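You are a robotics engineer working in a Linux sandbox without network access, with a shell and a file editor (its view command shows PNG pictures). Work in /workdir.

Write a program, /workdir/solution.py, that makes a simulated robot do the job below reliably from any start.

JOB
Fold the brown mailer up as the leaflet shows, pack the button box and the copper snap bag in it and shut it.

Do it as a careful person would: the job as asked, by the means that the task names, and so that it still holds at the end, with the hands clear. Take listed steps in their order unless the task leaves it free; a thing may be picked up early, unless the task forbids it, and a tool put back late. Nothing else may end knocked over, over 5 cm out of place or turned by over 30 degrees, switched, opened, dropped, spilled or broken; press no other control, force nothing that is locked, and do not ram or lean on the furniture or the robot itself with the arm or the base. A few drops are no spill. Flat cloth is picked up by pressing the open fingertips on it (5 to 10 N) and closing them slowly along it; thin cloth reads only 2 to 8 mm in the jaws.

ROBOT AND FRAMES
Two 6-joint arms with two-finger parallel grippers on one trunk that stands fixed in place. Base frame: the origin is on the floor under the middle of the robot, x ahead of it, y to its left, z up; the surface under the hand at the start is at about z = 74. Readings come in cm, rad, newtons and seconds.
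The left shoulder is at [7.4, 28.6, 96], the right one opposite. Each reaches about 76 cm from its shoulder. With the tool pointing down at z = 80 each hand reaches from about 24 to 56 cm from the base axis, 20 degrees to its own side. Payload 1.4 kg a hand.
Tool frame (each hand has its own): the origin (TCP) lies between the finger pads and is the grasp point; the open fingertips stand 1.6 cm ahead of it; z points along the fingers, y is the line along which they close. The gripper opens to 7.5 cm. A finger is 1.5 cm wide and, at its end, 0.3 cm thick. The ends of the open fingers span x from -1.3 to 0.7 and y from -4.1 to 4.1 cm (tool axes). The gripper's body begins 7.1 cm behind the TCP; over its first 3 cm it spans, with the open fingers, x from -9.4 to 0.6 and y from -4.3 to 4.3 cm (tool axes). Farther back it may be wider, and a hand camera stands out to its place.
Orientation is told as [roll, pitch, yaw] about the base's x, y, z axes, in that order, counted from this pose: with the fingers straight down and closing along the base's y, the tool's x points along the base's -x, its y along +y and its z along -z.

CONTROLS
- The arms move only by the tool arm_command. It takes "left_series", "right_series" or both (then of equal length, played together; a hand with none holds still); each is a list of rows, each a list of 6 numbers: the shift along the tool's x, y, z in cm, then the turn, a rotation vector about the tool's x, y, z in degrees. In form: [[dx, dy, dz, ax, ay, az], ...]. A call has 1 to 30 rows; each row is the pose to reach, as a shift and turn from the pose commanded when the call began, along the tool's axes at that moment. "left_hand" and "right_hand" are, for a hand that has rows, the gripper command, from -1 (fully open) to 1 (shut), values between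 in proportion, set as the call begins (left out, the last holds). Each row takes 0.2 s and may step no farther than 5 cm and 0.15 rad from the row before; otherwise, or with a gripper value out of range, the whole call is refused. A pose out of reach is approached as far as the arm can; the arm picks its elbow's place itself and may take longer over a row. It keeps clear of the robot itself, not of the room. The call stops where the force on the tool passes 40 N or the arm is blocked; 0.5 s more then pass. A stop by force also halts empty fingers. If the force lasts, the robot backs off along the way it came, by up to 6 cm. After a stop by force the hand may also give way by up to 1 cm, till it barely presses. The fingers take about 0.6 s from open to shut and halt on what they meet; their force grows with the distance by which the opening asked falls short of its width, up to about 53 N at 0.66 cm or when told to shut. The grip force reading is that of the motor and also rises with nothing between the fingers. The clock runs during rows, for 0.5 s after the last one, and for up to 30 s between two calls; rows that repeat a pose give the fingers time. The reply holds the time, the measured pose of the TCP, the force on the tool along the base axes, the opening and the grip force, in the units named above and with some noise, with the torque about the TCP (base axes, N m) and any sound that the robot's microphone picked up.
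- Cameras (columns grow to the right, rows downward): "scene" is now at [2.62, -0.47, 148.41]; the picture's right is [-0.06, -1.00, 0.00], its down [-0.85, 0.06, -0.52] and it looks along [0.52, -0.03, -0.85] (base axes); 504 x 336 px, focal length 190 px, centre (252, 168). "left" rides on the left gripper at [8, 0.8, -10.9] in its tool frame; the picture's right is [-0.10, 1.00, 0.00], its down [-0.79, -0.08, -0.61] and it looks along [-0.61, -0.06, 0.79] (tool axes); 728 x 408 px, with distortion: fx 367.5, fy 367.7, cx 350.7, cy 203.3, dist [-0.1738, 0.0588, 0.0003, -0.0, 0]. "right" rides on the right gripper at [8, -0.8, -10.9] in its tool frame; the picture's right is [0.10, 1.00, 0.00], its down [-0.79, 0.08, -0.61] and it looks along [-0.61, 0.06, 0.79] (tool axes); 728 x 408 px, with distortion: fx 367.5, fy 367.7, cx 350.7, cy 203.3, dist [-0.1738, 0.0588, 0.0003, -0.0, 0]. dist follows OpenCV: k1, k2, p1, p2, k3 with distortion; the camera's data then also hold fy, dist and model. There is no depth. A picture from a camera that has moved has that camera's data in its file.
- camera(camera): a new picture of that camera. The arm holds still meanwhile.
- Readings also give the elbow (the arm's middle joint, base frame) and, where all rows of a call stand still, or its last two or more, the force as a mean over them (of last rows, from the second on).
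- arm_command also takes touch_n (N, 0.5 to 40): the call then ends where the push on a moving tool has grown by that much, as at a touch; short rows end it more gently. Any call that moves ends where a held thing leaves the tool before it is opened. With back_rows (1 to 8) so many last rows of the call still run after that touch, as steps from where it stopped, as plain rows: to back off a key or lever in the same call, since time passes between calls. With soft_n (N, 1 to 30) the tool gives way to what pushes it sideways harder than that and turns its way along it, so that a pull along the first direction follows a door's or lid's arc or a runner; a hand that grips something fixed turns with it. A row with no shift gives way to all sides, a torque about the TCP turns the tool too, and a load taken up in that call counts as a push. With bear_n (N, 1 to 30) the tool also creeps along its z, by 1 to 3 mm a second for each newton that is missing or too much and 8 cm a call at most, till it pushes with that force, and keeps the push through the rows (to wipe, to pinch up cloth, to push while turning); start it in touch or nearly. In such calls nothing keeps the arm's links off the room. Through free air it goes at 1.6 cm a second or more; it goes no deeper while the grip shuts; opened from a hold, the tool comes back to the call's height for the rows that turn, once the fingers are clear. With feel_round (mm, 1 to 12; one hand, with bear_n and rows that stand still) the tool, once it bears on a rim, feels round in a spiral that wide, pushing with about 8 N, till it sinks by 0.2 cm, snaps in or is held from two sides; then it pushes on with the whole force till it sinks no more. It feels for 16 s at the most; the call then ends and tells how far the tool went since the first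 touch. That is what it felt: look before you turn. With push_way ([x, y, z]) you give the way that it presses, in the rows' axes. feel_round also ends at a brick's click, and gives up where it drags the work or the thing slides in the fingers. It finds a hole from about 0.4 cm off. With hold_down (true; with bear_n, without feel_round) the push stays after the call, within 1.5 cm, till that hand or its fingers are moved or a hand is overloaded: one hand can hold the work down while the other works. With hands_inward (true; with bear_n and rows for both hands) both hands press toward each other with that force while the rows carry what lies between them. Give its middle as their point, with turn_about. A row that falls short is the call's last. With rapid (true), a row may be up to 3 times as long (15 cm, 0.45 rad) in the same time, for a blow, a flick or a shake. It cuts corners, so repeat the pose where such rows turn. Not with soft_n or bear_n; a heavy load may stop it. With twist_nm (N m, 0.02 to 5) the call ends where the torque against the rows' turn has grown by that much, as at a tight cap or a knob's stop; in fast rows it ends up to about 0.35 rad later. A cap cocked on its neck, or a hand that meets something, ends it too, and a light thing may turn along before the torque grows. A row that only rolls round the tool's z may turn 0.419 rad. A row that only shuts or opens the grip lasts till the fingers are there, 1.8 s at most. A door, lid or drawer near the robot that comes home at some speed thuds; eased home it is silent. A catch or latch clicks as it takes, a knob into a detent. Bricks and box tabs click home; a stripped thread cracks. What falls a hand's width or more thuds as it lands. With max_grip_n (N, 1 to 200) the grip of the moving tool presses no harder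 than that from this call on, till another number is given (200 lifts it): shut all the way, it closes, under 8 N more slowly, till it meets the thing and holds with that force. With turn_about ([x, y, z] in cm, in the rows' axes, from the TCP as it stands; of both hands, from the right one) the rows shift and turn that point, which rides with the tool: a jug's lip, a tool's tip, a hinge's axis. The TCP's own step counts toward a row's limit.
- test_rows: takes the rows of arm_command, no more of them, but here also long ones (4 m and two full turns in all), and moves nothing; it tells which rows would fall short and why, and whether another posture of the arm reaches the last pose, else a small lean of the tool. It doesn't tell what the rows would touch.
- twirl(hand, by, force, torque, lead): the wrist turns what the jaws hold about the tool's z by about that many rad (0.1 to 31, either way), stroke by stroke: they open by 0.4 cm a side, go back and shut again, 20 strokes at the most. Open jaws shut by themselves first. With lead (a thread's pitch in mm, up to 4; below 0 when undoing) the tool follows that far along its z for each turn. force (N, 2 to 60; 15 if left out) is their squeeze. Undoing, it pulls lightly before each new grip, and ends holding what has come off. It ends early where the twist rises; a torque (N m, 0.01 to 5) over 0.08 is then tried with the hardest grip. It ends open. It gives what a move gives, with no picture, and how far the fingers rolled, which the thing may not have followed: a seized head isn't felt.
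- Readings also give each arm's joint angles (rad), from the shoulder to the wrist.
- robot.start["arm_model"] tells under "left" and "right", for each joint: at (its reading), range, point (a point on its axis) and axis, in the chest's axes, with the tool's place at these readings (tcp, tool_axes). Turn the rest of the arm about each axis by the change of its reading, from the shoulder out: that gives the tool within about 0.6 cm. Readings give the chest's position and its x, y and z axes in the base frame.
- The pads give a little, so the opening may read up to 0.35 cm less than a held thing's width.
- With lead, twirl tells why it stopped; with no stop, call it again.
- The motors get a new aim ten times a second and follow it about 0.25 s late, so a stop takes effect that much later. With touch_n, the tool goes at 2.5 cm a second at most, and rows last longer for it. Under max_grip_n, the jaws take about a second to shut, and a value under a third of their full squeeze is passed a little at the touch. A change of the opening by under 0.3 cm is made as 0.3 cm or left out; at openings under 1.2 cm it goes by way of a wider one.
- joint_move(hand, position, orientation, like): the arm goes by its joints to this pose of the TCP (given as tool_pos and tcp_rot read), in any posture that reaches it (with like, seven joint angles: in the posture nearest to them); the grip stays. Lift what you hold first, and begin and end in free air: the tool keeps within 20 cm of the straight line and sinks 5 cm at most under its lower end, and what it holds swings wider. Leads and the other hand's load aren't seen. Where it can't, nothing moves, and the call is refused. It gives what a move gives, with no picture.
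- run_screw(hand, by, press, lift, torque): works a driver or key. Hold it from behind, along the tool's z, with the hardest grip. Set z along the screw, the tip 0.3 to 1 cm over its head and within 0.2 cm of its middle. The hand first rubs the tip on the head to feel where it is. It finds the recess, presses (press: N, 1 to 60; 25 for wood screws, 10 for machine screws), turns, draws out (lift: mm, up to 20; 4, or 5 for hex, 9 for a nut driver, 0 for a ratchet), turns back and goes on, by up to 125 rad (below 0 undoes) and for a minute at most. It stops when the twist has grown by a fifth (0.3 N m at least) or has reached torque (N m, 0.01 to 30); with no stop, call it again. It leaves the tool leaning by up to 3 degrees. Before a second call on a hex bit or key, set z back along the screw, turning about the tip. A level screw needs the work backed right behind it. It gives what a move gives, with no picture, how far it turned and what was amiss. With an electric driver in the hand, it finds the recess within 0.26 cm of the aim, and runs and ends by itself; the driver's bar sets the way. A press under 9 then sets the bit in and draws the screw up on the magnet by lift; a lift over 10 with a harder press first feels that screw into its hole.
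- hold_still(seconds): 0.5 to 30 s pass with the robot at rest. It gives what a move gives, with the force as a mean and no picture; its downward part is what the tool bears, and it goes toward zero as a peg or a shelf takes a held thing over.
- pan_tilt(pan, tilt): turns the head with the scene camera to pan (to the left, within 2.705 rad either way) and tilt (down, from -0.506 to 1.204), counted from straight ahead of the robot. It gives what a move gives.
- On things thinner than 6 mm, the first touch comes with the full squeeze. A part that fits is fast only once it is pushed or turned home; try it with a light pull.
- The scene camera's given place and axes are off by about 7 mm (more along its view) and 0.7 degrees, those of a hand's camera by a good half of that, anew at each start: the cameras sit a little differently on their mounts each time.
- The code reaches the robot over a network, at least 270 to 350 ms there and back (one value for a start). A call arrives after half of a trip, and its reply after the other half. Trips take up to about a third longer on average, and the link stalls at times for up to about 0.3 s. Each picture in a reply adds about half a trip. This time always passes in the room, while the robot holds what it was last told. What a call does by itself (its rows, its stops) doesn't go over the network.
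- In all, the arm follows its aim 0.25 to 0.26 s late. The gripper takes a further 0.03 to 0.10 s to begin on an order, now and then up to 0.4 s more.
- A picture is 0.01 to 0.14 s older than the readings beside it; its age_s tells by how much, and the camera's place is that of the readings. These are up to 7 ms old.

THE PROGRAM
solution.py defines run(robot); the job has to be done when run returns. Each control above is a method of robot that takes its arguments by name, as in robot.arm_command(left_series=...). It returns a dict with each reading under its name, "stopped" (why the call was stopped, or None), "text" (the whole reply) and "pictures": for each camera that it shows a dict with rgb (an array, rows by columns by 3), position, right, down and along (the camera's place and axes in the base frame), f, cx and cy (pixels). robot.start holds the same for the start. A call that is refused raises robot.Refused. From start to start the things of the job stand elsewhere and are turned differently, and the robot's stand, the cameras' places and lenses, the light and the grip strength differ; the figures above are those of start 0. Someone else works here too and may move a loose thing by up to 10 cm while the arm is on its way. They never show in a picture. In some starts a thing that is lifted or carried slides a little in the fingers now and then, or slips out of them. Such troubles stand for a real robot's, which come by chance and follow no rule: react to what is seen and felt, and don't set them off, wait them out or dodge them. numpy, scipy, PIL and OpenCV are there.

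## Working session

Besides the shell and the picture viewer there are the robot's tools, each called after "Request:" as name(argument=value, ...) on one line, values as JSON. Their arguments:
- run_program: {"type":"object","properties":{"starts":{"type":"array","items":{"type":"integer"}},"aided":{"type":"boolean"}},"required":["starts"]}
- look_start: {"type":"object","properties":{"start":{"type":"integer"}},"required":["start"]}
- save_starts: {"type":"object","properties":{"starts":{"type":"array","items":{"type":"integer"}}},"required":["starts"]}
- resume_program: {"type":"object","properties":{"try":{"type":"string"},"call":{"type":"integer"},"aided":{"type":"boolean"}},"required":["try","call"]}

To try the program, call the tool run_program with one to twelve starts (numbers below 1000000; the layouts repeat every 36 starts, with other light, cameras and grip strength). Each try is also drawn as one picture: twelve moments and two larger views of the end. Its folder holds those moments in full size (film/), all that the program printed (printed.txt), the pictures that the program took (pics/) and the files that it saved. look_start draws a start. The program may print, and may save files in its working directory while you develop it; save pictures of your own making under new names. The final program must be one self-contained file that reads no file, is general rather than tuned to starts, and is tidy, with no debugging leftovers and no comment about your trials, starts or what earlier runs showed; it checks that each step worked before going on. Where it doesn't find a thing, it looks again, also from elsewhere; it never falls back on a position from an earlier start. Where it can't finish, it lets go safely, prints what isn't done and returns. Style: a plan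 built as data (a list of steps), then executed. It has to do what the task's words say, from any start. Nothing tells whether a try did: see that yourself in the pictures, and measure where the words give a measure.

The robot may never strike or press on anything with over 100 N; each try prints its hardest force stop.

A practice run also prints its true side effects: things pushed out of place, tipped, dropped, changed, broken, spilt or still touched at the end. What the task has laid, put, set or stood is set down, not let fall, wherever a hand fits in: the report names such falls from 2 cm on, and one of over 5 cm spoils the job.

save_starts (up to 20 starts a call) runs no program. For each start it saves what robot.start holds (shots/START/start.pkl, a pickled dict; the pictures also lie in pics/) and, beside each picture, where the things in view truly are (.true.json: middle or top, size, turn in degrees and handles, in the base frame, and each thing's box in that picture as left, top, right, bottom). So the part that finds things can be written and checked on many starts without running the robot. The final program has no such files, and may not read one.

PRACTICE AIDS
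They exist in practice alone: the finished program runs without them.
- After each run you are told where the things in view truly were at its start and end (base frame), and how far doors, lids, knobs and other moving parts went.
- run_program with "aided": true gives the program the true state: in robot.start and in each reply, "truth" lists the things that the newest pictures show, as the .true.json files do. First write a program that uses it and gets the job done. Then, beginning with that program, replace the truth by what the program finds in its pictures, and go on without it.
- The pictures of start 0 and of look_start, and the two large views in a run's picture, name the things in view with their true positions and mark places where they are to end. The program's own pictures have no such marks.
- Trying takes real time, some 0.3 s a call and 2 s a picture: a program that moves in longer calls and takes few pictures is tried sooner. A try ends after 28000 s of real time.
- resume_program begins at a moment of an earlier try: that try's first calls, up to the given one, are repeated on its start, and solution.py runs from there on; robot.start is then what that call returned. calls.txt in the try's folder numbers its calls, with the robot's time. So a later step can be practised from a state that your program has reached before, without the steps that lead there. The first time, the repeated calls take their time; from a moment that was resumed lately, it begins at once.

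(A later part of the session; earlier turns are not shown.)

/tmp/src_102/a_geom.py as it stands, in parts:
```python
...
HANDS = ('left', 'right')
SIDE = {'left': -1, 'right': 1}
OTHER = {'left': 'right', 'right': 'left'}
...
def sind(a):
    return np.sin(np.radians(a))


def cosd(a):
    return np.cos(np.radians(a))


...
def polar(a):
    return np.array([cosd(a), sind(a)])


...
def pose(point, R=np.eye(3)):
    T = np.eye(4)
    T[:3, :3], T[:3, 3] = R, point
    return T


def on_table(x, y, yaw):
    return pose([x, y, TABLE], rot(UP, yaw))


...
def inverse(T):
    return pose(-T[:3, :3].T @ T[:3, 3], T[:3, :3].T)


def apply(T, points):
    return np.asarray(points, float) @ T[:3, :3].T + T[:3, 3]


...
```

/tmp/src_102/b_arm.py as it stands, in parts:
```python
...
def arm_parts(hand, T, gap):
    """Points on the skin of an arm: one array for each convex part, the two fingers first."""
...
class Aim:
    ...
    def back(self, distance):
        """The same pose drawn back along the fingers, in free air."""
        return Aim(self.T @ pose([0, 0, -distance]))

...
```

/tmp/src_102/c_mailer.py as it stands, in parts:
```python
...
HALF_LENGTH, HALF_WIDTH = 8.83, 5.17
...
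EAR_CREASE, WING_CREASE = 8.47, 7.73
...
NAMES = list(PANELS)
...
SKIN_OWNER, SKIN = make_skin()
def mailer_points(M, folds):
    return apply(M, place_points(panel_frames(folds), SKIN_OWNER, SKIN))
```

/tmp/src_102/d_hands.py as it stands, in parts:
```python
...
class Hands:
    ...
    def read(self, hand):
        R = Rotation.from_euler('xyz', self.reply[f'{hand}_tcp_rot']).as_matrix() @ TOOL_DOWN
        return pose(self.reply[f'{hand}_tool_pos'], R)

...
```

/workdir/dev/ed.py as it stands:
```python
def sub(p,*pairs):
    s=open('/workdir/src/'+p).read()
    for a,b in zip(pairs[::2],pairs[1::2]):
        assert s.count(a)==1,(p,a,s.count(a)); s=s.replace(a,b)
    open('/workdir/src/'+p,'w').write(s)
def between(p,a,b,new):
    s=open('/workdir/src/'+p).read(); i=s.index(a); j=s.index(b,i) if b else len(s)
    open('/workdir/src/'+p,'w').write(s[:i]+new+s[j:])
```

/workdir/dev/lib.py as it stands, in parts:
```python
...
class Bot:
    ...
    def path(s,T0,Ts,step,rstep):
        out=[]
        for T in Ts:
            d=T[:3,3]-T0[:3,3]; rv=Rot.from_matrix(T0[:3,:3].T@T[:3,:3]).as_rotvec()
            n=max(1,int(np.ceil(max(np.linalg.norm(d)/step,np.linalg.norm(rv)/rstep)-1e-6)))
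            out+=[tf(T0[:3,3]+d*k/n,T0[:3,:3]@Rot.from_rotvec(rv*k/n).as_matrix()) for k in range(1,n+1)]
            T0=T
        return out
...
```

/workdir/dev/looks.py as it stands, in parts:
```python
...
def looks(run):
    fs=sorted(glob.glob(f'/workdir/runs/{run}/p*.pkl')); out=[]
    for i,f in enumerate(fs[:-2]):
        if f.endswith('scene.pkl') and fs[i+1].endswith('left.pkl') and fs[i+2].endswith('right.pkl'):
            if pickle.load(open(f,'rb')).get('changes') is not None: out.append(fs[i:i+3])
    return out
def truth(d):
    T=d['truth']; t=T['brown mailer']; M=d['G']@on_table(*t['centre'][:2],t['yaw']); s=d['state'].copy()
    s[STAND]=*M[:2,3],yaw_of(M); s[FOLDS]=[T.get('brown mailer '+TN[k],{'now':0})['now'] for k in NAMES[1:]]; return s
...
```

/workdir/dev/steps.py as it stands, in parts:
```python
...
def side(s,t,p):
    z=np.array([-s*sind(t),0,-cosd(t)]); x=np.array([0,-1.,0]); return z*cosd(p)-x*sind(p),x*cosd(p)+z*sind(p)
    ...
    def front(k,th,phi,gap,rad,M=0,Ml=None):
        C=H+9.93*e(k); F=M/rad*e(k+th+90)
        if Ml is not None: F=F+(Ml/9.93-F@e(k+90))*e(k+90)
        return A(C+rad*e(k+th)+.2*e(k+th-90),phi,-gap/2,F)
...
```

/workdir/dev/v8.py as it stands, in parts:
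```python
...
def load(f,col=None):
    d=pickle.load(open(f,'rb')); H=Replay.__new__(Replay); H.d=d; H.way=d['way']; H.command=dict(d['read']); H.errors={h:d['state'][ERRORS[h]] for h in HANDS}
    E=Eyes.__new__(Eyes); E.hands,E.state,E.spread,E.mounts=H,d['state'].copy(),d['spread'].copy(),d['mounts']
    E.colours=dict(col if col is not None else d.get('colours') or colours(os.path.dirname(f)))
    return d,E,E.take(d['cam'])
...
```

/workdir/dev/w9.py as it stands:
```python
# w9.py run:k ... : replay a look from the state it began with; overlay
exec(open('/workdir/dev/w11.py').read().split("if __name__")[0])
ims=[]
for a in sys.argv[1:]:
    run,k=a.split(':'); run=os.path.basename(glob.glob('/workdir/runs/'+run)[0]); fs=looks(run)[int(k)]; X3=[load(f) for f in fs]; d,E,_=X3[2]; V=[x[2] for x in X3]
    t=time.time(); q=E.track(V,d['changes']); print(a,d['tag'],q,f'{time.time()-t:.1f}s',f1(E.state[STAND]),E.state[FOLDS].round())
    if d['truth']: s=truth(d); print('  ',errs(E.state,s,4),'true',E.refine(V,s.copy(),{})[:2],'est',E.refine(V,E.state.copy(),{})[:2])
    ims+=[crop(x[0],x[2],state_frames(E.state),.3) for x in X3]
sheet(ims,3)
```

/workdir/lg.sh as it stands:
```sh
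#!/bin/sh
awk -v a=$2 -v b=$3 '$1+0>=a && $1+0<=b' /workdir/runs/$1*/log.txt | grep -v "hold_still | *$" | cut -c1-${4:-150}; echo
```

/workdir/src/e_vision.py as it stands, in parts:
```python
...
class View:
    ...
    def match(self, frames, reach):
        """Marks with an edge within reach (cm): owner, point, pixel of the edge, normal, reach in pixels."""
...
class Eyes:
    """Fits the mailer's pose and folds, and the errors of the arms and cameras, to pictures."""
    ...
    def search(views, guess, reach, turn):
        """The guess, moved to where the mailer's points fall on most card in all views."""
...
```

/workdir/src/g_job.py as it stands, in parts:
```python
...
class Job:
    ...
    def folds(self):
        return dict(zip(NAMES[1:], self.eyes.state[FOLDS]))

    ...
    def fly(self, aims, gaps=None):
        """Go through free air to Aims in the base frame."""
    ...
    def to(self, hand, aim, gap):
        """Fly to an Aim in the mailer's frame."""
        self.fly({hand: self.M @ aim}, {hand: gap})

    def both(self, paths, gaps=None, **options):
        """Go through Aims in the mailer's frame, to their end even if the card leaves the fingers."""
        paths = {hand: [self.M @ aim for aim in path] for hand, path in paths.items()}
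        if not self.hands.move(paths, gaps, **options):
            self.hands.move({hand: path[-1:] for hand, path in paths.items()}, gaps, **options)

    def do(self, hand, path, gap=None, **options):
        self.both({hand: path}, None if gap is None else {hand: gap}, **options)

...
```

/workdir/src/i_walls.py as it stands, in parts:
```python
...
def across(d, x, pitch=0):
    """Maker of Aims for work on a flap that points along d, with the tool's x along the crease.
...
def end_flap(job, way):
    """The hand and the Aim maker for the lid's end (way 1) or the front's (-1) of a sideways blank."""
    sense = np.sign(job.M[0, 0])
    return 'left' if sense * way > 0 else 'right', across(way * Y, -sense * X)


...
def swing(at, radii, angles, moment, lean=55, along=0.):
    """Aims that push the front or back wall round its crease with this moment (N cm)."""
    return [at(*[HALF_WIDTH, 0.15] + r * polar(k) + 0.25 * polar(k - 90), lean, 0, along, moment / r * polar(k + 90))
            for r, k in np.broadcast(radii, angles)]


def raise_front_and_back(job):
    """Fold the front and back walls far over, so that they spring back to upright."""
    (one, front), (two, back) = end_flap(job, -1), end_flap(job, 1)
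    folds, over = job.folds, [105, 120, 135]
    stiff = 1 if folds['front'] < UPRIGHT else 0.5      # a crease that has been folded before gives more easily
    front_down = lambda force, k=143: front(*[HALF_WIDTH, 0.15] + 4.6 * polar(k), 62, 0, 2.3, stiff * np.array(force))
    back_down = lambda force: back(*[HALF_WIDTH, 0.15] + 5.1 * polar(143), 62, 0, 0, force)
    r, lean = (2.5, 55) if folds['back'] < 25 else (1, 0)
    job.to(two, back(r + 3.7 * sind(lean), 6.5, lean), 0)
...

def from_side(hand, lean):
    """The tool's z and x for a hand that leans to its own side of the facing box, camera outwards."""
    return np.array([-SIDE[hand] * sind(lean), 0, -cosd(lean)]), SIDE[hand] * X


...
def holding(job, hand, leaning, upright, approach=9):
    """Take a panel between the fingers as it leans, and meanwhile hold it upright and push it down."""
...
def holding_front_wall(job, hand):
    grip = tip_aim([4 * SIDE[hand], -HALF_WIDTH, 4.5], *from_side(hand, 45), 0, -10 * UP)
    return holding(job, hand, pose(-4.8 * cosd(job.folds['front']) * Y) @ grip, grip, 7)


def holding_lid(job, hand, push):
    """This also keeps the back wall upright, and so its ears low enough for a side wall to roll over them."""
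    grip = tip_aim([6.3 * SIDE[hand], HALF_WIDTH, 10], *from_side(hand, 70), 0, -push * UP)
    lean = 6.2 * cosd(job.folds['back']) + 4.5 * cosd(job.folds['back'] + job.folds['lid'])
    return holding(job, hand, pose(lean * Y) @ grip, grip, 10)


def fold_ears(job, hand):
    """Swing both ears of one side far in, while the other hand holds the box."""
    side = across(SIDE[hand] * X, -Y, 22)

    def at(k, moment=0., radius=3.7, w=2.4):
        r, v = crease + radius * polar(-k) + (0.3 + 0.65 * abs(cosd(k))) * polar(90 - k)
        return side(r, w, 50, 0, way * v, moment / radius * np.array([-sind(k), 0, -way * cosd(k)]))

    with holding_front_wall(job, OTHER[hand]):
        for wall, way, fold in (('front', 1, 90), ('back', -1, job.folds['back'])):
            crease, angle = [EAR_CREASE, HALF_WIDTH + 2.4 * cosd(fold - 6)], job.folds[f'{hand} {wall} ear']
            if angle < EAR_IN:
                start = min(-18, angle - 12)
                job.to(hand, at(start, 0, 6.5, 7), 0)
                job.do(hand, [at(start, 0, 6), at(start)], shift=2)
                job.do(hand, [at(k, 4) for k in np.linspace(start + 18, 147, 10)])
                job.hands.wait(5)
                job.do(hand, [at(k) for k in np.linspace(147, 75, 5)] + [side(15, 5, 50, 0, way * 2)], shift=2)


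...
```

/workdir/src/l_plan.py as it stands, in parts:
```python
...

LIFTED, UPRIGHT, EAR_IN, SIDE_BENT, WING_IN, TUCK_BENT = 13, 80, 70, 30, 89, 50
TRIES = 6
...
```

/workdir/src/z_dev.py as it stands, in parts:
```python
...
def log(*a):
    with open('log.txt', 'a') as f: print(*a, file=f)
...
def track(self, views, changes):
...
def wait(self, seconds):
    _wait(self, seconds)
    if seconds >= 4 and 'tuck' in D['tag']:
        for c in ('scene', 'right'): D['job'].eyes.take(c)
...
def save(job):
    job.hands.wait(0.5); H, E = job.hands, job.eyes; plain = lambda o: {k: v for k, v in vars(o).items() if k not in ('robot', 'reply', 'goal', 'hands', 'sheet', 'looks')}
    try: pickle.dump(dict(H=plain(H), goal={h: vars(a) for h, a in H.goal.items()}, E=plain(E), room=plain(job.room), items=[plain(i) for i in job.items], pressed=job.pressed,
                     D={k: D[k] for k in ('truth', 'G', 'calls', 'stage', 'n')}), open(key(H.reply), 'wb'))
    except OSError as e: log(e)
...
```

```bash
cd /workdir && cat runs/104_start180/steps.txt | cut -c1-170; grep -h "front and back" runs/104*/steps.txt runs/10[02]*/steps.txt | grep -v "stopped" | cut -c1-120 | awk '{$1="";print}' | sed 's/fold front and back wa://' | column -c 200
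```

```text
[36] move copper snap bag o:   
[45] lay blank sideways:  off -0.1,-0.1,0.2  
[54] lay blank sideways:  off -0.1,-0.0,0.0  
[66] lift tuck flap: 19 off -0.0,-0.1,-0.3  
[78] lift front wall: 10 off -0.1,-0.1,-0.3  
[90] lift front wall: 16 off -0.1,-0.1,-0.3  
[112] fold front and back wa: 89 87 -11 -14 -11 -14 off -0.2,0.1,-0.5  
[125] turn box to face robot:  off -0.0,0.1,0.2  
[138] turn box to face robot:  off -0.0,-0.0,-0.6  
[151] turn box to face robot:  off -0.1,0.1,-0.4  
[174] fold left ears in: 84 2 off -0.1,0.1,-0.5  
[192] fold left ears in: 84 4 off -0.1,-0.1,-0.7  
[210] fold left ears in: 84 5 off -0.0,-0.1,-0.6  
[228] fold left ears in: 84 8 off -0.0,-0.0,-0.4  
[246] fold left ears in: 84 83 off -0.0,-0.2,-0.2  
[269] fold right ears in: 85 84 off 0.0,-0.1,-0.6  
[289] fold right wall up: 49 51 off -0.1,0.1,-0.5  
[312] roll right wall in: 90 88 91 off -0.0,0.2,0.4  
[332] fold left wall up: 48 54 off -0.1,0.1,-0.1 {'Lto': -5} 
[355] roll left wall in: 90 94 86 off -0.1,0.1,-0.4  
[367] pack button box:  off -0.1,0.1,-0.5  the button box slipped out
[370] lay button box ready:   
[389] pack button box:  off -0.1,0.1,-0.6  
[408] pack copper snap bag:  off -0.1,0.1,-0.5  
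[426] fold right wing: 97 off -0.0,0.1,-0.5  
[452] fold tuck flap: 60 off -0.1,-0.1,0.1  
[470] fold left wing: 98 off -0.1,-0.2,-0.2  
[484] shut lid: 91 88 off -0.0,0.1,0.1 {'tu': -16} 
[494] press lid home: 92 88 off -0.0,0.0,0.2 {'tu': -16} bash: column: command not found
```

```bash
cd /workdir && ./lg.sh 104_start180 146 192 190 | grep -v "^15[2-5]\|^17[0-3]"; ./lg.sh 104_start180 228 242 190; ./lg.sh 104_start180 356 386 220; python3 dev/w9.py 104_start208:5
```

```text
146 349 l19 -18.6,-12.0,25.9 e-0.1,0.0,-0.3 g0.0 F3 r19 18.5,-11.6,26.3 e-0.1,0.4,0.1 g3.0 F1 |  
147 350 l2 -18.6,-12.0,25.9 e-0.1,0.0,-0.3 g0.0 F4 r2 18.5,-11.7,26.2 e-0.0,0.3,0.1 g0.0 F3 |  
156 367 l17 -14.0,-9.2,6.8 e-0.1,-0.2,-0.2 g0.0 F3 |  
157 369 l5 -11.3,-7.8,2.2 e0.1,-0.0,-0.2 g0.0 F2 | Lfrea=-13 
158 372 l10 -6.5,-2.5,2.1 e-0.7,0.2,-0.3 g0.0 F5 | Lfrea=145 
160 380 l8 -15.2,-1.8,5.1 e-0.2,0.2,0.1 g0.0 F3 | Lfrea=84 
161 382 l7 -14.0,8.9,7.0 e0.1,-0.2,-0.0 g0.0 F6 |  
162 384 l5 -11.7,8.1,2.2 e-0.2,0.1,-0.2 g0.0 F7 | ba=82 Lbaea=-3 
163 387 l10 -9.0,6.4,3.1 e-3.2,3.4,0.7 g0.0 F14 | fr=91 ba=105 Lou=-2 Lto=2 Lbaea=17 Rou=1 M=43.8,-0.7,-93.0 
165 396 l8 -15.1,2.3,4.9 e-0.1,0.3,-0.1 g0.0 F6 | ba=88 Lou=0 Lto=1 Lbaea=2 M=43.1,-0.1,-89.0 
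166 397 r3 4.0,-5.3,4.7 e-0.0,-0.1,0.2 g0.3 F2 | fr=90 ba=86 M=43.3,-0.0,-90.0 
167 399 r2 3.8,-5.2,4.8 e-0.2,-0.0,0.3 g3.0 F2 | fr=89 
168 400 r4 10.4,-5.1,10.9 e0.1,0.1,0.1 g3.0 F2 |  
169 404 l15 -18.5,-12.0,26.4 e-0.1,0.0,0.3 g0.0 F3 r15 18.7,-11.9,26.3 e-0.0,-0.0,0.1 g3.0 F3 |  
175 415 r9 9.2,-5.2,9.3 e0.3,-0.2,-0.1 g3.6 F3 |  
176 417 r5 4.1,-5.5,4.7 e0.1,-0.3,0.2 g3.6 F1 |  
177 418 r3 4.0,-5.3,4.6 e-0.0,-0.1,0.1 g0.3 F2 | fr=90 M=43.3,-0.0,-91.0 
178 420 r2 4.1,-5.1,4.6 e0.1,0.1,0.1 g0.3 F16 | M=43.3,-0.1,-91.0 
179 424 l14 -14.5,8.5,7.0 e-0.1,0.0,0.0 g0.0 F2 | M=43.3,-0.0,-91.0 
180 426 l5 -11.6,7.4,2.2 e0.1,-0.2,-0.2 g0.0 F5 |  
181 428 l10 -9.0,6.2,3.1 e-3.1,3.3,0.7 g0.0 F14 | fr=91 ba=104 li=1 Lou=-3 Lto=2 Lin=1 Lbaea=18 Lwi=1 M=43.6,-0.6,-93.0 
182 434 hold_still | Lou=-2 M=43.6,-0.7,-93.0 
183 437 l8 -15.0,2.0,4.9 e-0.0,-0.0,-0.1 g0.0 F3 | ba=87 Lou=0 Lto=1 Lbaea=4 M=42.9,-0.0,-89.0 
184 438 r3 3.9,-5.4,4.6 e-0.1,-0.2,0.1 g0.3 F2 | fr=90 ba=86 M=43.1,0.1,-90.0 
185 440 r2 3.8,-5.4,4.7 e-0.2,-0.2,0.2 g3.0 F1 | fr=89 M=43.2,0.1,-90.0 
186 442 r4 10.3,-5.2,10.9 e-0.0,-0.0,-0.0 g3.0 F3 |  
187 446 l15 -18.4,-12.1,26.1 e-0.0,-0.0,-0.0 g0.0 F2 r15 18.6,-11.9,26.4 e-0.1,-0.0,0.2 g3.0 F3 | li=0 
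188 447 l2 -18.4,-12.1,26.1 e0.0,-0.1,-0.0 g0.0 F2 r2 18.7,-11.9,26.4 e0.0,-0.1,0.2 g0.0 F2 |  

229 539 r9 9.0,-5.1,9.3 e0.0,-0.1,-0.1 g3.6 F3 |  
230 541 r5 4.1,-5.4,4.7 e0.1,-0.2,0.2 g3.6 F3 |  
231 543 r3 4.0,-5.3,4.7 e0.0,-0.2,0.2 g0.3 F1 | fr=90 M=42.6,0.5,-91.0 
232 544 r2 4.1,-5.1,4.7 e0.1,0.0,0.2 g0.3 F13 |  
233 548 l14 -14.5,8.5,6.9 e-0.2,-0.1,-0.1 g0.0 F2 |  
234 550 l5 -11.8,7.3,2.2 e-0.1,-0.3,-0.2 g0.0 F4 |  
235 553 l10 -7.1,3.6,2.3 e-1.2,0.7,-0.1 g0.0 F8 | ba=86 Lbaea=141 Lwi=4 M=42.8,0.4,-92.0 
237 561 l8 -15.2,1.9,4.8 e-0.2,-0.1,-0.2 g0.0 F3 | ba=85 Lbaea=83 Lwi=2 
238 562 r3 3.8,-5.2,4.7 e-0.2,0.0,0.2 g0.3 F3 | fr=89 M=42.7,0.8,-91.0 
239 564 r2 3.8,-5.1,4.8 e-0.2,0.0,0.3 g3.0 F2 | ba=84 M=42.8,0.8,-91.0 
240 566 r4 10.5,-5.1,10.9 e0.2,0.0,0.1 g3.0 F2 |  
241 570 l15 -18.1,-11.3,26.3 e-0.2,-0.0,0.1 g0.0 F2 r15 19.1,-11.1,26.3 e-0.1,-0.0,0.1 g3.0 F3 |  
242 571 l2 -18.1,-11.3,26.3 e-0.1,-0.0,0.1 g0.0 F2 r2 19.1,-11.1,26.3 e-0.1,-0.0,0.1 g0.0 F2 |  

356 828 r12 39.1,-5.9,16.8 e-0.1,-0.1,-0.0 g7.5 F1 |  
358 832 r12 42.9,-3.4,6.6 e-0.1,-0.0,0.2 g7.5 F4 |  
360 835 r7 40.8,-0.5,0.7 e-0.1,-0.2,0.2 g7.5 F6 |  
361 839 r6 40.9,-0.1,0.6 e0.1,0.2,0.1 g4.5 F3 | box=40.5,-40.0,74.9,34.0 
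362 841 r3 40.9,-0.2,4.7 e0.0,0.1,0.2 g2.7 F4 | box=40.1,-39.9,74.9,34.0 stopped in row 3 (right hand): the held thing left the tool;
363 845 l11 -17.6,-10.5,26.0 e-0.0,0.0,-0.2 g0.0 F1 r11 19.7,-9.8,26.4 e0.1,-0.1,0.3 g0.0 F2 |  
368 853 l14 -37.1,-15.2,21.6 e-0.1,-0.1,0.1 g0.0 F4 r14 39.4,-13.4,21.6 e0.1,-0.1,0.1 g0.0 F5 |  
371 857 r8 39.1,-5.0,16.9 e-0.1,-0.3,0.0 g7.5 F5 |  
373 862 r12 43.1,-3.8,6.4 e-0.0,-0.1,0.1 g7.5 F4 |  
375 865 r7 41.1,-0.7,0.6 e0.1,-0.1,0.1 g7.5 F7 |  
376 869 r6 41.1,-0.2,0.7 e0.1,0.4,0.2 g4.5 F3 | box=40.3,-40.3,74.9,33.0 
377 870 r3 41.0,-0.6,4.5 e0.0,-0.0,-0.0 g4.5 F3 | box=39.9,-40.1,78.7,33.0 
378 874 r16 18.1,-1.5,4.7 e0.1,-0.4,-0.3 g4.5 F4 | box=39.6,-17.1,79.1,0.0 
379 877 r9 2.5,-1.5,9.1 e0.2,-0.4,-0.4 g4.5 F6 | box=39.9,-1.5,83.4,0.0 
380 880 r10 2.5,0.6,1.2 e0.2,-0.3,-0.1 g4.5 F4 | box=42.0,-1.7,75.5,0.0 
381 881 r1 2.4,0.7,1.0 e0.1,-0.2,-0.0 g4.5 F2 | box=42.1,-1.6,75.3,0.0 
382 883 r3 2.4,0.8,1.0 e0.1,-0.1,0.0 g5.7 F1 | M=41.6,0.8,-91.0 box=42.2,-1.5,75.2,0.0 
383 886 r10 2.3,-2.7,11.0 e-0.0,-0.1,-0.0 g5.7 F4 |  
384 891 l22 -17.5,-10.7,25.8 e0.0,-0.1,-0.3 g0.0 F3 r22 19.7,-9.8,26.5 e0.1,-0.1,0.3 g5.7 F3 |  
385 892 l2 -17.5,-10.7,25.9 e0.0,-0.0,-0.3 g0.0 F4 r2 19.7,-9.8,26.6 e0.1,-0.1,0.4 g0.0 F3 |  

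104_start208:5 fold the front and back walls up True 3.3s 40.4,-6.7,-2.9 [ 76.  87.  -1.  16.  -0.  -0.   1. -10.  -5.  -0.  -1.  -0.   2. -11.  -5.   0.]
   (array([ 0.16, -0.07,  0.12]), {'fr': -13, 'Lfrea': 9, 'Rfrea': 9}) true (np.float64(1511.0012853810597), np.float64(0.8416666666666667)) est (np.float64(1515.0245591647927), np.float64(0.816793893129771))
```

View /workdir/v/a.png

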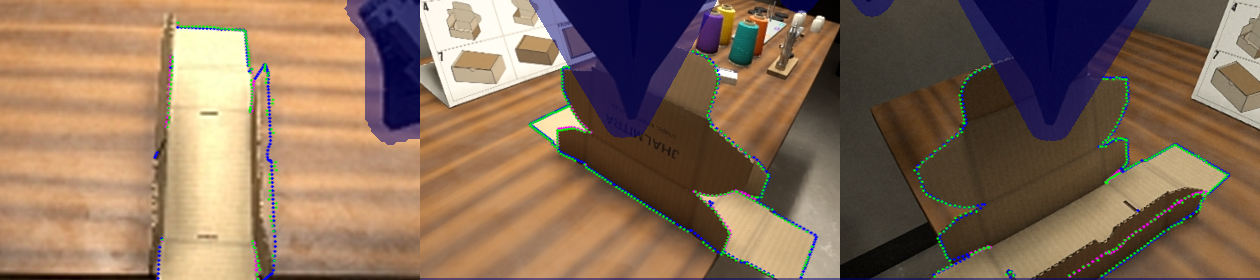

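```bash
cd /workdir && python3 - <<'EOF'
import glob,re
for f in sorted(glob.glob('runs/10[024]*/log.txt')):
    L=open(f).read().split('\n'); out=[]
    for i,l in enumerate(L):
        m=re.match(r'\d+ \d+ ([lr])(\d+) (\S+) e(\S+) g\S+ F(\d+) \|(.*)',l)
        if m and re.search(r'[LR]baea=',m[6]) and 9<=int(m[2])<=12 and float(m[3].split(',')[2])<4 and float(m[3].split(',')[1])>1.5 and abs(float(m[3].split(',')[0]))>4:
            out.append(f"{m[1]} e{m[4]:14s} F{m[5]:2s} "+' '.join(re.findall(r'(?:ba|[LR]baea)=\S+',m[6])).ljust(18))
    print(f[5:17].ljust(13),' | '.join(out[:2]))
EOF
grep -c "ears in" runs/09[5-9]*/steps.txt runs/10*/steps.txt | grep -v ":[02]$"
```

```text
100_start106  l e-1.0,0.6,-0.0  F9  ba=83 Lbaea=139    | r e0.9,0.3,-0.1   F7  ba=84 Rbaea=141   
100_start107  l e-0.9,0.4,-0.1  F8  Lbaea=135          | r e0.9,0.4,-0.2   F6  ba=84 Rbaea=140   
100_start78/  l e-1.1,0.5,0.1   F9  ba=83 Lbaea=143    | r e0.9,0.4,-0.2   F8  ba=85 Rbaea=137   
100_start79/  l e-0.9,0.5,-0.1  F7  ba=83 Lbaea=135    | r e0.9,0.5,0.1    F8  ba=83 Rbaea=145   
100_start80/  l e-1.0,0.6,-0.1  F7  ba=83 Lbaea=146    | r e0.9,0.5,-0.2   F9  Rbaea=140         
100_start81/  l e-1.0,0.6,-0.1  F7  ba=84 Lbaea=136    | r e0.8,0.5,-0.1   F7  ba=84 Rbaea=135   
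100_start82/  l e-0.8,0.5,0.0   F8  ba=82 Lbaea=139    | r e0.8,0.5,-0.1   F4  ba=86 Rbaea=138   
100_start83/  l e-0.9,0.5,-0.1  F9  ba=84 Lbaea=139    | r e0.9,0.4,-0.0   F8  ba=82 Rbaea=133   
100_start85/  l e-0.9,0.5,-0.2  F7  ba=84 Lbaea=138    | r e0.9,0.6,-0.0   F7  ba=81 Rbaea=152   
100_start86/  l e-0.9,0.5,0.1   F6  ba=83 Lbaea=140    | r e0.7,0.5,-0.1   F7  ba=84 Lbaea=81 Rbaea=144
100_start96/  l e-0.8,0.6,-0.4  F10 ba=85 Lbaea=142    | r e1.0,0.7,-0.6   F8  Rbaea=138         
100_start97/  l e-0.8,0.4,0.1   F7  ba=80 Lbaea=131    | r e0.8,0.5,-0.1   F7  ba=83 Rbaea=134   
102_start159  l e-1.0,0.3,-0.6  F4  ba=83 Lbaea=139    | r e0.7,0.5,0.1    F6  ba=84 Rbaea=136   
102_start161  l e-0.8,0.5,-0.3  F6  Lbaea=142          | r e0.9,0.5,-0.2   F10 Rbaea=137         
102_start162  l e-0.8,0.5,-0.1  F10 ba=85 Lbaea=139    | r e0.8,0.3,-0.1   F7  ba=86 Rbaea=139   
102_start163  l e-1.3,0.5,-0.6  F10 ba=84 Lbaea=134    | l e-1.4,0.8,-0.6  F9  ba=79 Lbaea=132   
102_start164  l e-0.8,0.4,-0.1  F9  ba=84 Lbaea=136    | r e0.8,0.6,-0.1   F10 Rbaea=144         
102_start165  l e-1.0,0.5,-0.1  F7  ba=84 Lbaea=139    | r e0.8,0.4,-0.2   F5  ba=86 Rbaea=139   
102_start167  l e-0.7,0.5,0.1   F8  ba=81 Lbaea=138    | r e0.9,0.6,-0.2   F7  ba=84 Rbaea=139   
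102_start170  l e-1.0,0.7,-0.1  F9  ba=83 Lbaea=144    | r e0.9,0.6,-0.2   F9  ba=83 Rbaea=138   
102_start171  l e-1.0,0.6,-0.0  F8  ba=83 Lbaea=135    | r e0.8,0.5,-0.1   F8  ba=84 Rbaea=142   
102_start175  l e-0.7,0.5,-0.1  F9  ba=82 Lbaea=136    | r e0.9,0.5,-0.1   F8  ba=84 Rbaea=142   
102_start176  l e-0.9,0.5,-0.2  F8  ba=84 Lbaea=140    | r e0.9,0.4,-0.2   F6  ba=80 Rbaea=148   
102_start177  l e-0.9,0.5,-0.2  F10 ba=84 Lbaea=136    | r e1.0,0.4,-0.1   F7  Rbaea=145         
104_start180  l e-3.2,3.4,0.7   F14 ba=105 Lbaea=17    | l e-3.1,3.3,0.7   F14 ba=104 Lbaea=18   
104_start183  l e-0.9,0.7,-0.1  F7  Lbaea=148          | r e0.9,0.6,-0.0   F7  ba=82 Rbaea=141   
104_start184  l e-0.8,0.4,-0.1  F7  ba=84 Lbaea=131    | r e0.9,0.5,-0.2   F8  ba=84 Rbaea=142   
104_start191  l e-0.7,0.5,0.1   F6  ba=80 Lbaea=132    | r e1.1,0.7,0.1    F9  ba=85 Rbaea=138   
104_start192  l e-0.8,0.5,0.1   F8  ba=83 Lbaea=135    | r e0.8,0.7,0.1    F8  ba=81 Rbaea=148   
104_start198  l e-0.8,0.5,0.0   F7  ba=83 Lbaea=132    | r e0.9,0.5,-0.2   F6  ba=85 Rbaea=144   
104_start199  l e-0.8,0.5,-0.1  F6  ba=82 Lbaea=131    | r e1.0,0.5,-0.1   F8  Rbaea=146         
104_start200  l e-0.7,0.6,-0.1  F7  ba=83 Lbaea=134    | r e0.9,0.5,-0.1   F7  ba=83 Rbaea=144   
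104_start208  
104_start209  l e-1.0,0.5,-0.1  F8  ba=84 Lbaea=137    | r e0.9,0.6,-0.1   F10 Rbaea=142         
104_start210  l e-0.9,0.4,-0.1  F8  ba=83 Lbaea=140    | r e0.9,0.8,-0.1   F8  ba=84 Rbaea=150   
104_start213  l e-0.9,0.5,-0.0  F7  ba=84 Lbaea=134    | r e0.8,0.6,-0.2   F8  ba=82 Rbaea=149   
runs/097_start39/steps.txt:3
runs/102_start163/steps.txt:3
runs/104_start180/steps.txt:6
```

```bash
cd /workdir && grep -o "^[0-9]* .*bag=[^ ]*" runs/104_start180/log.txt | awk '{print $1,$NF}' | head -12; ls runs/104_start180/film; ./lg.sh 104_start180 193 224 170 | grep " l\(5\|10\) "; grep "ears in" runs/097_start39/steps.txt; ./lg.sh 104_start183 135 160 150 | grep " l[0-9]* " | tail -8; cat dev/pk.py | head
```

```text
1 bag=42.7,19.9,74.9,26.0
25 bag=43.1,19.6,74.9,26.0
31 bag=43.4,19.3,75.1,-81.0
32 bag=53.4,33.5,75.9,-81.0
33 bag=53.3,33.5,75.0,-81.0
34 bag=53.3,33.8,75.1,-81.0
35 bag=53.3,33.7,75.1,-81.0
395 bag=53.4,33.3,75.0,-81.0
396 bag=52.8,33.3,78.7,-81.0
397 bag=40.3,18.4,79.3,-81.0
398 bag=39.8,3.9,83.4,-81.0
399 bag=41.9,4.1,75.5,-81.0
00_0s.png
01_47s.png
02_118s.png
03_179s.png
04_280s.png
05_489s.png
06_572s.png
07_724s.png
08_819s.png
09_937s.png
10_1129s.png
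11_1160s.png
198 467 l5 -11.7,7.3,2.2 e0.0,-0.3,-0.2 g0.0 F2 | Lbaea=6 
199 470 l10 -9.1,6.1,3.2 e-3.2,3.3,0.8 g0.0 F14 | fr=91 ba=105 Lou=-3 Lto=2 Lbaea=19 Rou=2 M=43.4,-0.5,-93.0 
216 508 l5 -11.7,7.3,2.2 e0.0,-0.4,-0.2 g0.0 F4 |  
217 511 l10 -8.9,6.3,3.2 e-3.1,3.4,0.8 g0.0 F13 | fr=91 ba=102 Lou=-3 Lto=2 Lbaea=22 Lwi=4 M=43.1,-0.3,-93.0 
[202] fold left ears in: 82 93 off 0.0,-0.1,-0.3  
[225] fold right ears in: 69 73 off -0.0,-0.0,-0.7  
[243] fold right ears in: 87 73 off 0.0,-0.0,-1.1  
145 349 l1 3.9,-5.1,3.5 e-0.1,-0.0,-0.1 g0.2 F4 |  
146 350 l2 3.9,-5.1,3.4 e-0.1,0.0,-0.2 g3.0 F3 | fr=89 
147 352 l3 3.9,-5.2,10.5 e-0.1,-0.1,-0.1 g3.0 F3 |  
148 357 l19 -18.6,-12.2,26.2 e-0.0,-0.2,-0.0 g3.0 F6 r19 18.7,-11.9,25.8 e0.1,0.1,-0.4 g0.0 F3 |  
149 358 l2 -18.6,-12.3,26.0 e-0.1,-0.3,-0.1 g0.0 F3 r2 18.7,-11.9,25.8 e0.1,0.1,-0.4 g0.0 F4 |  
158 375 l17 -14.1,-9.1,6.6 e-0.1,-0.1,-0.4 g0.0 F3 |  
159 377 l5 -11.4,-8.0,2.3 e0.0,-0.2,-0.1 g0.0 F4 |  
160 380 l10 -6.2,-2.7,2.1 e-0.4,0.0,-0.3 g0.0 F5 | ba=81 Lfrea=145 M=43.4,0.5,-90.0 
# pk.py run [from to] : montage of the pictures saved by the hook
exec(open('/workdir/dev/off.py').read())
r=glob.glob('/workdir/runs/'+sys.argv[1]+'*')[0]; fs=sorted(glob.glob(r+'/p*.pkl')); fs=eval('fs['+sys.argv[2]+']') if len(sys.argv)>2 else fs
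ims=[]
for f in fs:
    d=pickle.load(open(f,'rb')); im=d['pic']['rgb']
    im=cv2.resize(im[30:234,70:434],None,fx=2,fy=2,interpolation=cv2.INTER_CUBIC) if d['cam']=='scene' else im[::-1,::-1].copy()
    cv2.putText(im,os.path.basename(f)[:-4],(5,20),0,.7,(0,255,0),2); ims.append(im)
sheet(ims,3 if len(ims)>4 else 2,k=.7 if len(ims)>4 else 1)
```

```bash
cd /workdir && python3 - <<'EOF'
from PIL import Image
a=Image.open('runs/104_start180/film/05_489s.png'); b=Image.open('runs/104_start180/film/06_572s.png'); print(a.size)
W=Image.new('RGB',(1280,400)); W.paste(a.resize((640,400)),(0,0)); W.paste(b.resize((640,400)),(640,0)); W.save('v/a.png')
EOF
./lg.sh 104_start183 161 166 150
cat > dev/y4.py <<'EOF'
# which parts of the hand come near which panels while the back ear is pushed
exec(open('/workdir/dev/st.py').read())
hand='left'; side = across(SIDE[hand] * X, -Y, 22); way=-1; fold=86
crease=[EAR_CREASE, HALF_WIDTH + 2.4 * cosd(fold - 6)]
def at(k, moment=0., radius=3.7, w=2.4):
    r, v = crease + radius * polar(-k) + (0.3 + 0.65 * abs(cosd(k))) * polar(90 - k)
    return side(r, w, 50, 0, way * v, moment / radius * np.array([-sind(k), 0, -way * cosd(k)]))
def dense(p,n=3000):
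    r=np.random.default_rng(0); w=r.dirichlet([.3]*3,n); i=r.integers(0,len(p),(n,3)); return np.vstack([p,(p[i]*w[...,None]).sum(1)])
for k in (-23,-5,12,29,46,63,80):
    M=on_table(43.5,0,-90); A=M@at(k); parts=arm_parts(hand,A.T,0); out=[]
    for ear in (max(k-12,-11),):
        P=mailer_points(M,{'front':89,'back':fold+4*(k>0),'left back ear':ear,'left front ear':84})
        for n,p in zip(('f1','f2','rail','motor','cam'),parts):
            d,j=cKDTree(P).query(dense(p)); i=d.argmin(); out.append(f'{n} {d[i]:.1f} {NAMES[SKIN_OWNER[j[i]]][5:]} {apply(inverse(M),P[j[i]]).round(1)}')
    print(k,apply(at(k).T,[0,0,1.6]).round(1),*out[:3],sep=' | ')
EOF
python3 dev/y4.py
```

```text
(640, 400)
162 388 l8 -15.1,-2.0,5.0 e-0.1,0.0,-0.0 g0.0 F4 | Lfrea=84 
163 390 l7 -14.1,9.1,7.1 e0.1,0.0,0.1 g0.0 F6 |  
164 392 l5 -12.0,8.1,2.2 e-0.5,0.0,-0.2 g0.0 F6 | ba=82 Lbaea=-9 
165 395 l10 -6.7,3.7,2.3 e-0.9,0.7,-0.1 g0.0 F7 | Lbaea=148 Lwi=2 M=43.5,0.3,-91.0 
166 401 hold_still | Lbaea=147 

-23 | [-11.5   7.9   2.4] | f1 0.1 back ear [-13.    6.3   3.6] | f2 0.1 back ear [-13.    6.3   3.6] | rail 2.7 wing [-12.5   5.9  10.9]
-5 | [-12.1   6.9   2.4] | f1 0.1 back ear [-12.4   6.1   2.4] | f2 0.1 back ear [-12.4   6.1   3. ] | rail 3.6 wing [-12.5   5.9  10.9]
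12 | [-12.3   5.7   2.4] | f1 0.1 back ear [-13.1   5.2   2.5] | f2 0.1 back ear [-11.9   5.2   2.5] | rail 3.9 wing [-12.5   5.2  11.5]
29 | [-12.1   4.6   2.4] | f1 0.2 back ear [-12.9   3.8   2.5] | f2 0.1 back ear [-12.3   4.    3.1] | rail 4.0 inner [-20.9   0.9   0.2]
46 | [-11.6   3.4   2.4] | f1 0.1 back ear [-12.3   2.6   3.1] | f2 0.1 back ear [-12.3   2.6   3.1] | rail 3.9 wing [-12.5   5.2  12.1]
63 | [-10.7   2.6   2.4] | f1 0.1 back ear [-11.4   1.6   3.1] | f2 0.1 back ear [-11.4   1.6   3.1] | rail 3.3 wing [-12.5   5.2  12.1]
80 | [-9.5  2.   2.4] | f1 0.1 back ear [-10.2   0.9   3.1] | f2 0.1 back ear [-10.2   0.9   3.1] | rail 2.4 wing [-12.5   5.2  12.7]
```

View /workdir/v/a.png

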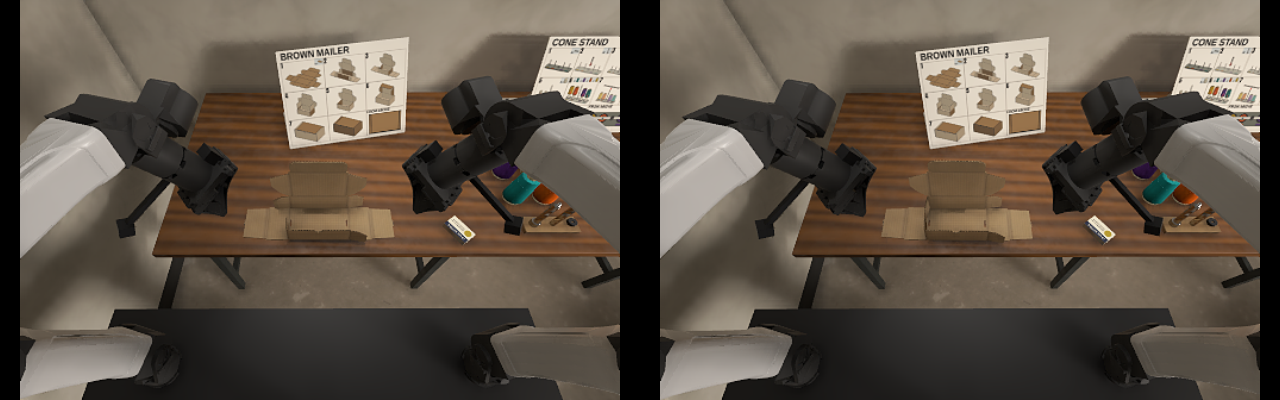

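```bash
cd /workdir && cat > dev/y5.py <<'EOF'
# all fits of every look, with their errors
exec(open('/workdir/dev/w11.py').read().split("if __name__")[0])
_r=Eyes.refine
def refine(self,*a):
    r=_r(self,*a); FITS.append(r); return r
Eyes.refine=refine
OUT=[]
for run in sys.argv[2:]:
    run=os.path.basename(run)
    for k,fs in enumerate(looks(run)):
        X3=[load(f) for f in fs]; d,E,_=X3[2]; V=[x[2] for x in X3]; FITS=[]
        if not d['truth']: continue
        E.track(V,d['changes']); OUT.append((run,k,d['tag'],d['changes'],FITS,truth(d)))
    pickle.dump(OUT,open(sys.argv[1],'wb'))
EOF
export OMP_NUM_THREADS=1
(nohup python3 dev/y5.py /tmp/fitsA.pkl runs/104_* runs/099_* > /tmp/y5a.txt 2>&1 &); (nohup python3 dev/y5.py /tmp/fitsB.pkl runs/102_* runs/100_start{78,79,80,81,82,83} > /tmp/y5b.txt 2>&1 &); sleep 5
python3 - <<'EOF'
exec(open('dev/ed.py').read())
between('i_walls.py','def raise_front_and_back(job):','def from_side(','''def swing_front_then_back(job, one, front, two, back, hold_front):
    """Pin the bottom and swing the front wall over; held down by it, swing the back wall by the lid and then alone."""
    flat = job.folds['back'] < 25
    r, lean = (2.5, 55) if flat else (1, 0)
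    job.to(two, back(r + 3.7 * sind(lean), 6.5, lean), 0)
    job.do(two, [back(r, 1.3, lean), back(r, 0.44, lean), back(r, 0.44, lean, force=(0, -12))], shift=1.2)
    job.to(one, front(14, 7, 55, 0, 2.3), 0)
    job.do(one, [front(12.5, 0.6, 55, 0, 2.3), front(9.9, 0.6, 55, 0, 2.3)], shift=1.2)
    job.do(one, swing(front, 4.8, range(15, 91, 15), 13, along=2.3) + swing(front, 4.8, (105, 120, 135), 15, along=2.3))
    job.do(one, [hold_front])
    if flat:
        job.do(two, [back(r, 0.5, lean), back(5, 4, 55), back(29, 7, 55), back(28.3, 2.5, 55)], shift=2.5)
        job.do(two, [back(28, 0.6, 55), back(24.4, 0.6, 55)], shift=1.2)
        job.do(two, swing(back, [19.2, 19, 18.7, 18.4], [12, 24, 36, 48], 12)
               + swing(back, [18.2, 18, 17.7, 17.4, 17.2], [62, 76, 88, 100, 110], 14))
        job.hands.wait(4)
        job.do(two, swing(back, [17.5, 18, 19, 21, 22], [100, 85, 70, 58, 45], 0) + [back(22, 5, 58)], shift=3)
    else:
        job.do(two, [back(r, 0.5, lean), back(r, 9, lean)], shift=2.5)
        job.to(two, back(22, 5, 58), 0)
    job.do(two, swing(back, 5.3, [25], 0, 58) + swing(back, 5.3, range(40, 101, 15), 14)
           + swing(back, 5.3, [112, 125, 138], 16))


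def raise_front_and_back(job):
    """Fold the front and back walls far over, so that they spring back to upright."""
    (one, front), (two, back) = end_flap(job, -1), end_flap(job, 1)
    stiff = 1 if job.folds['front'] < STANDING else 0.5     # a crease that has been folded before gives more easily
    front_down = lambda force, k=143: front(*[HALF_WIDTH, 0.15] + 4.6 * polar(k), 62, 0, 2.3, stiff * np.array(force))
    back_down = lambda force: back(*[HALF_WIDTH, 0.15] + 5.1 * polar(143), 62, 0, 0, force)
    if job.folds['back'] < STANDING:
        swing_front_then_back(job, one, front, two, back, front_down((-6, -12), 138))
    else:
        job.fly({one: job.M @ front(14, 7, 55, 0, 2.3), two: job.M @ back(14, 5, 55)}, dict.fromkeys(HANDS, 0))
        job.both({one: swing(front, 4.8, range(45, 136, 15), 12, along=2.3),
                  two: swing(back, 5.3, range(45, 136, 15), 12)})
    job.do(two, [back_down((-7, -14))])
    job.hands.wait(8)
    job.both({one: [front_down((-9, -20))], two: [back_down((-9, -20))]})
    job.hands.wait(8)
    job.both({one: [front_down((-2, -3))], two: [back_down((-2, -3))]})
    returning = [137, 120, 105, 90, 75]
    job.both({one: swing(front, 4.8, returning, 0, along=2.3) + [front(14, 9, 55)],
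              two: swing(back, 5.3, returning, 0) + [back(14, 9, 55)]})


''')
sub('l_plan.py',"LIFTED, UPRIGHT, EAR_IN, SIDE_BENT, WING_IN, TUCK_BENT = 13, 80, 70, 30, 89, 50","LIFTED, STANDING, UPRIGHT, EAR_IN, SIDE_BENT, WING_IN, TUCK_BENT = 13, 65, 80, 70, 30, 89, 50")
sub('i_walls.py','''    """Swing both ears of one side far in, while the other hand holds the box."""
    side = across(SIDE[hand] * X, -Y, 22)
''','''    """Swing the ears of one side far in.  The other hand holds the front wall, or the lid for the back ear alone."""
    side, by_lid = across(SIDE[hand] * X, -Y, 22), job.folds[f'{hand} front ear'] > EAR_IN
''','''    with holding_front_wall(job, OTHER[hand]):
        for wall, way, fold in (('front', 1, 90), ('back', -1, job.folds['back'])):''',
'''    with holding_lid(job, OTHER[hand], 7, 0.6) if by_lid else holding_front_wall(job, OTHER[hand]):
        for wall, way, fold in (('front', 1, 90), ('back', -1, 87 if by_lid else job.folds['back'])):''',
'''def holding_lid(job, hand, push):''','''def holding_lid(job, hand, push, behind=0.):''',
'''    return holding(job, hand, pose(lean * Y) @ grip, grip, 10)''','''    return holding(job, hand, pose(lean * Y) @ grip, pose(behind * Y) @ grip, 10)''')
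EOF
./mk.sh "USE_TRUTH = 'x'" "STOP_STAGE = 4"
```

```text
(no output)
```

Request:
resume_program(try="104_start180", call=174, aided=true)

```text
start 180: the program ran to its end; ended at 511 s after 41 calls; force stops 0; side effects: none; picture: runs/105_start180/film.png
truly, at the start (base frame, cm): brown mailer middle [50.9, -8.9, 74.1], turned 96.0 degrees; button box middle [39.8, -39.4, 74.9], turned 35.0 degrees; brown mailer inside top [50.5, -9.0, 74.3], turned 96.0 degrees; copper snap bag middle [42.7, 19.9, 74.9], turned -64.0 degrees; brown mailer tuck flap middle [27.1, -11.5, 74.1], turned to -0.0 degrees (shut 90.0, open 0.0); brown mailer left lid wing middle [35.8, -20.6, 74.1], turned to 0.0 degrees (shut 90.0, open 0.0); brown mailer lid middle [34.7, -10.7, 74.1], turned to -0.0 degrees (shut 90.0, open 0.0); brown mailer left back ear middle [44.0, -20.5, 74.1], turned to 0.0 degrees (shut 90.0, open 0.0); brown mailer back wall middle [42.7, -9.8, 74.1], turned to -0.0 degrees (shut 90.0, open 0.0); brown mailer right lid wing middle [33.6, -0.8, 74.1], turned to 0.0 degrees (shut 90.0, open 0.0); brown mailer right back ear middle [41.7, 0.9, 74.1], turned to 0.0 degrees (shut 90.0, open 0.0); brown mailer left outer wall middle [52.2, -20.7, 74.1], turned to -0.0 degrees (shut 90.0, open 0.0); brown mailer left wall top middle [52.5, -24.1, 74.1], turned to -0.0 degrees (shut 90.0, open 0.0); brown mailer left inner wall middle [52.9, -27.4, 74.1], turned to -0.0 degrees (shut 90.0, open 0.0); brown mailer right outer wall middle [49.6, 2.9, 74.1], turned to -0.0 degrees (shut 90.0, open 0.0); brown mailer right wall top middle [49.2, 6.3, 74.1], turned to -0.0 degrees (shut 90.0, open 0.0)
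truly, at the end (base frame, cm): brown mailer middle [43.4, 0.5, 74.1], turned -90.0 degrees; button box middle [39.8, -39.4, 74.9], turned 35.0 degrees; brown mailer inside top [43.8, 0.5, 74.3], turned -90.0 degrees; copper snap bag middle [53.0, 34.0, 75.1]; brown mailer right lid wing middle [49.7, -9.4, 85.2], turned to 1.5 degrees (shut 90.0, open 0.0); brown mailer left lid wing middle [49.8, 10.4, 85.2], turned to -0.7 degrees (shut 90.0, open 0.0); brown mailer right front ear middle [40.4, -8.2, 77.1], turned to 84.2 degrees (shut 90.0, open 0.0); brown mailer left front ear middle [40.4, 9.2, 77.1], turned to 84.3 degrees (shut 90.0, open 0.0); brown mailer tuck flap middle [49.8, 0.5, 92.8], turned to 16.2 degrees (shut 90.0, open 0.0); brown mailer right inner wall middle [43.3, -18.1, 74.2], turned to -0.1 degrees (shut 90.0, open 0.0); brown mailer right wall top middle [43.3, -14.8, 74.2], turned to -0.0 degrees (shut 90.0, open 0.0); brown mailer left inner wall middle [43.4, 19.1, 74.3], turned to 0.4 degrees (shut 90.0, open 0.0); brown mailer left wall top middle [43.4, 15.8, 74.2], turned to 1.0 degrees (shut 90.0, open 0.0); brown mailer right back ear middle [46.6, -8.3, 77.3], turned to 83.6 degrees (shut 90.0, open 0.0); brown mailer right outer wall middle [43.3, -11.4, 74.2], turned to 0.5 degrees (shut 90.0, open 0.0); brown mailer left back ear middle [46.7, 9.5, 77.3], turned to 77.9 degrees (shut 90.0, open 0.0)
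truly, parts that move: brown mailer tuck flap turns from 90 (shut) to 0 (open) degrees: -0 at the start, -0 to 23.3 on the way, 16.2 at the end; brown mailer left lid wing turns from 90 (shut) to 0 (open) degrees: 0 at the start, -3.4 to 0.5 on the way, -0.7 at the end; brown mailer lid turns from 90 (shut) to 0 (open) degrees: -0 at the start, -8.8 to 9.8 on the way, 1 at the end; brown mailer left back ear turns from 90 (shut) to 0 (open) degrees: 0 at the start, -23.9 to 133.4 on the way, 77.9 at the end; brown mailer back wall turns from 90 (shut) to 0 (open) degrees: -0 at the start, -0.2 to 146.4 on the way, 83 at the end; brown mailer right lid wing turns from 90 (shut) to 0 (open) degrees: 0 at the start, -0.5 to 1.9 on the way, 1.5 at the end; brown mailer right back ear turns from 90 (shut) to 0 (open) degrees: 0 at the start, -23.9 to 143.2 on the way, 83.6 at the end; brown mailer left outer wall turns from 90 (shut) to 0 (open) degrees: -0 at the start, -2.5 to 0.4 on the way, 0.4 at the end
last: [215] fold right ears in: 84 84 off -0.0,-0.0,-0.4   t=511
```

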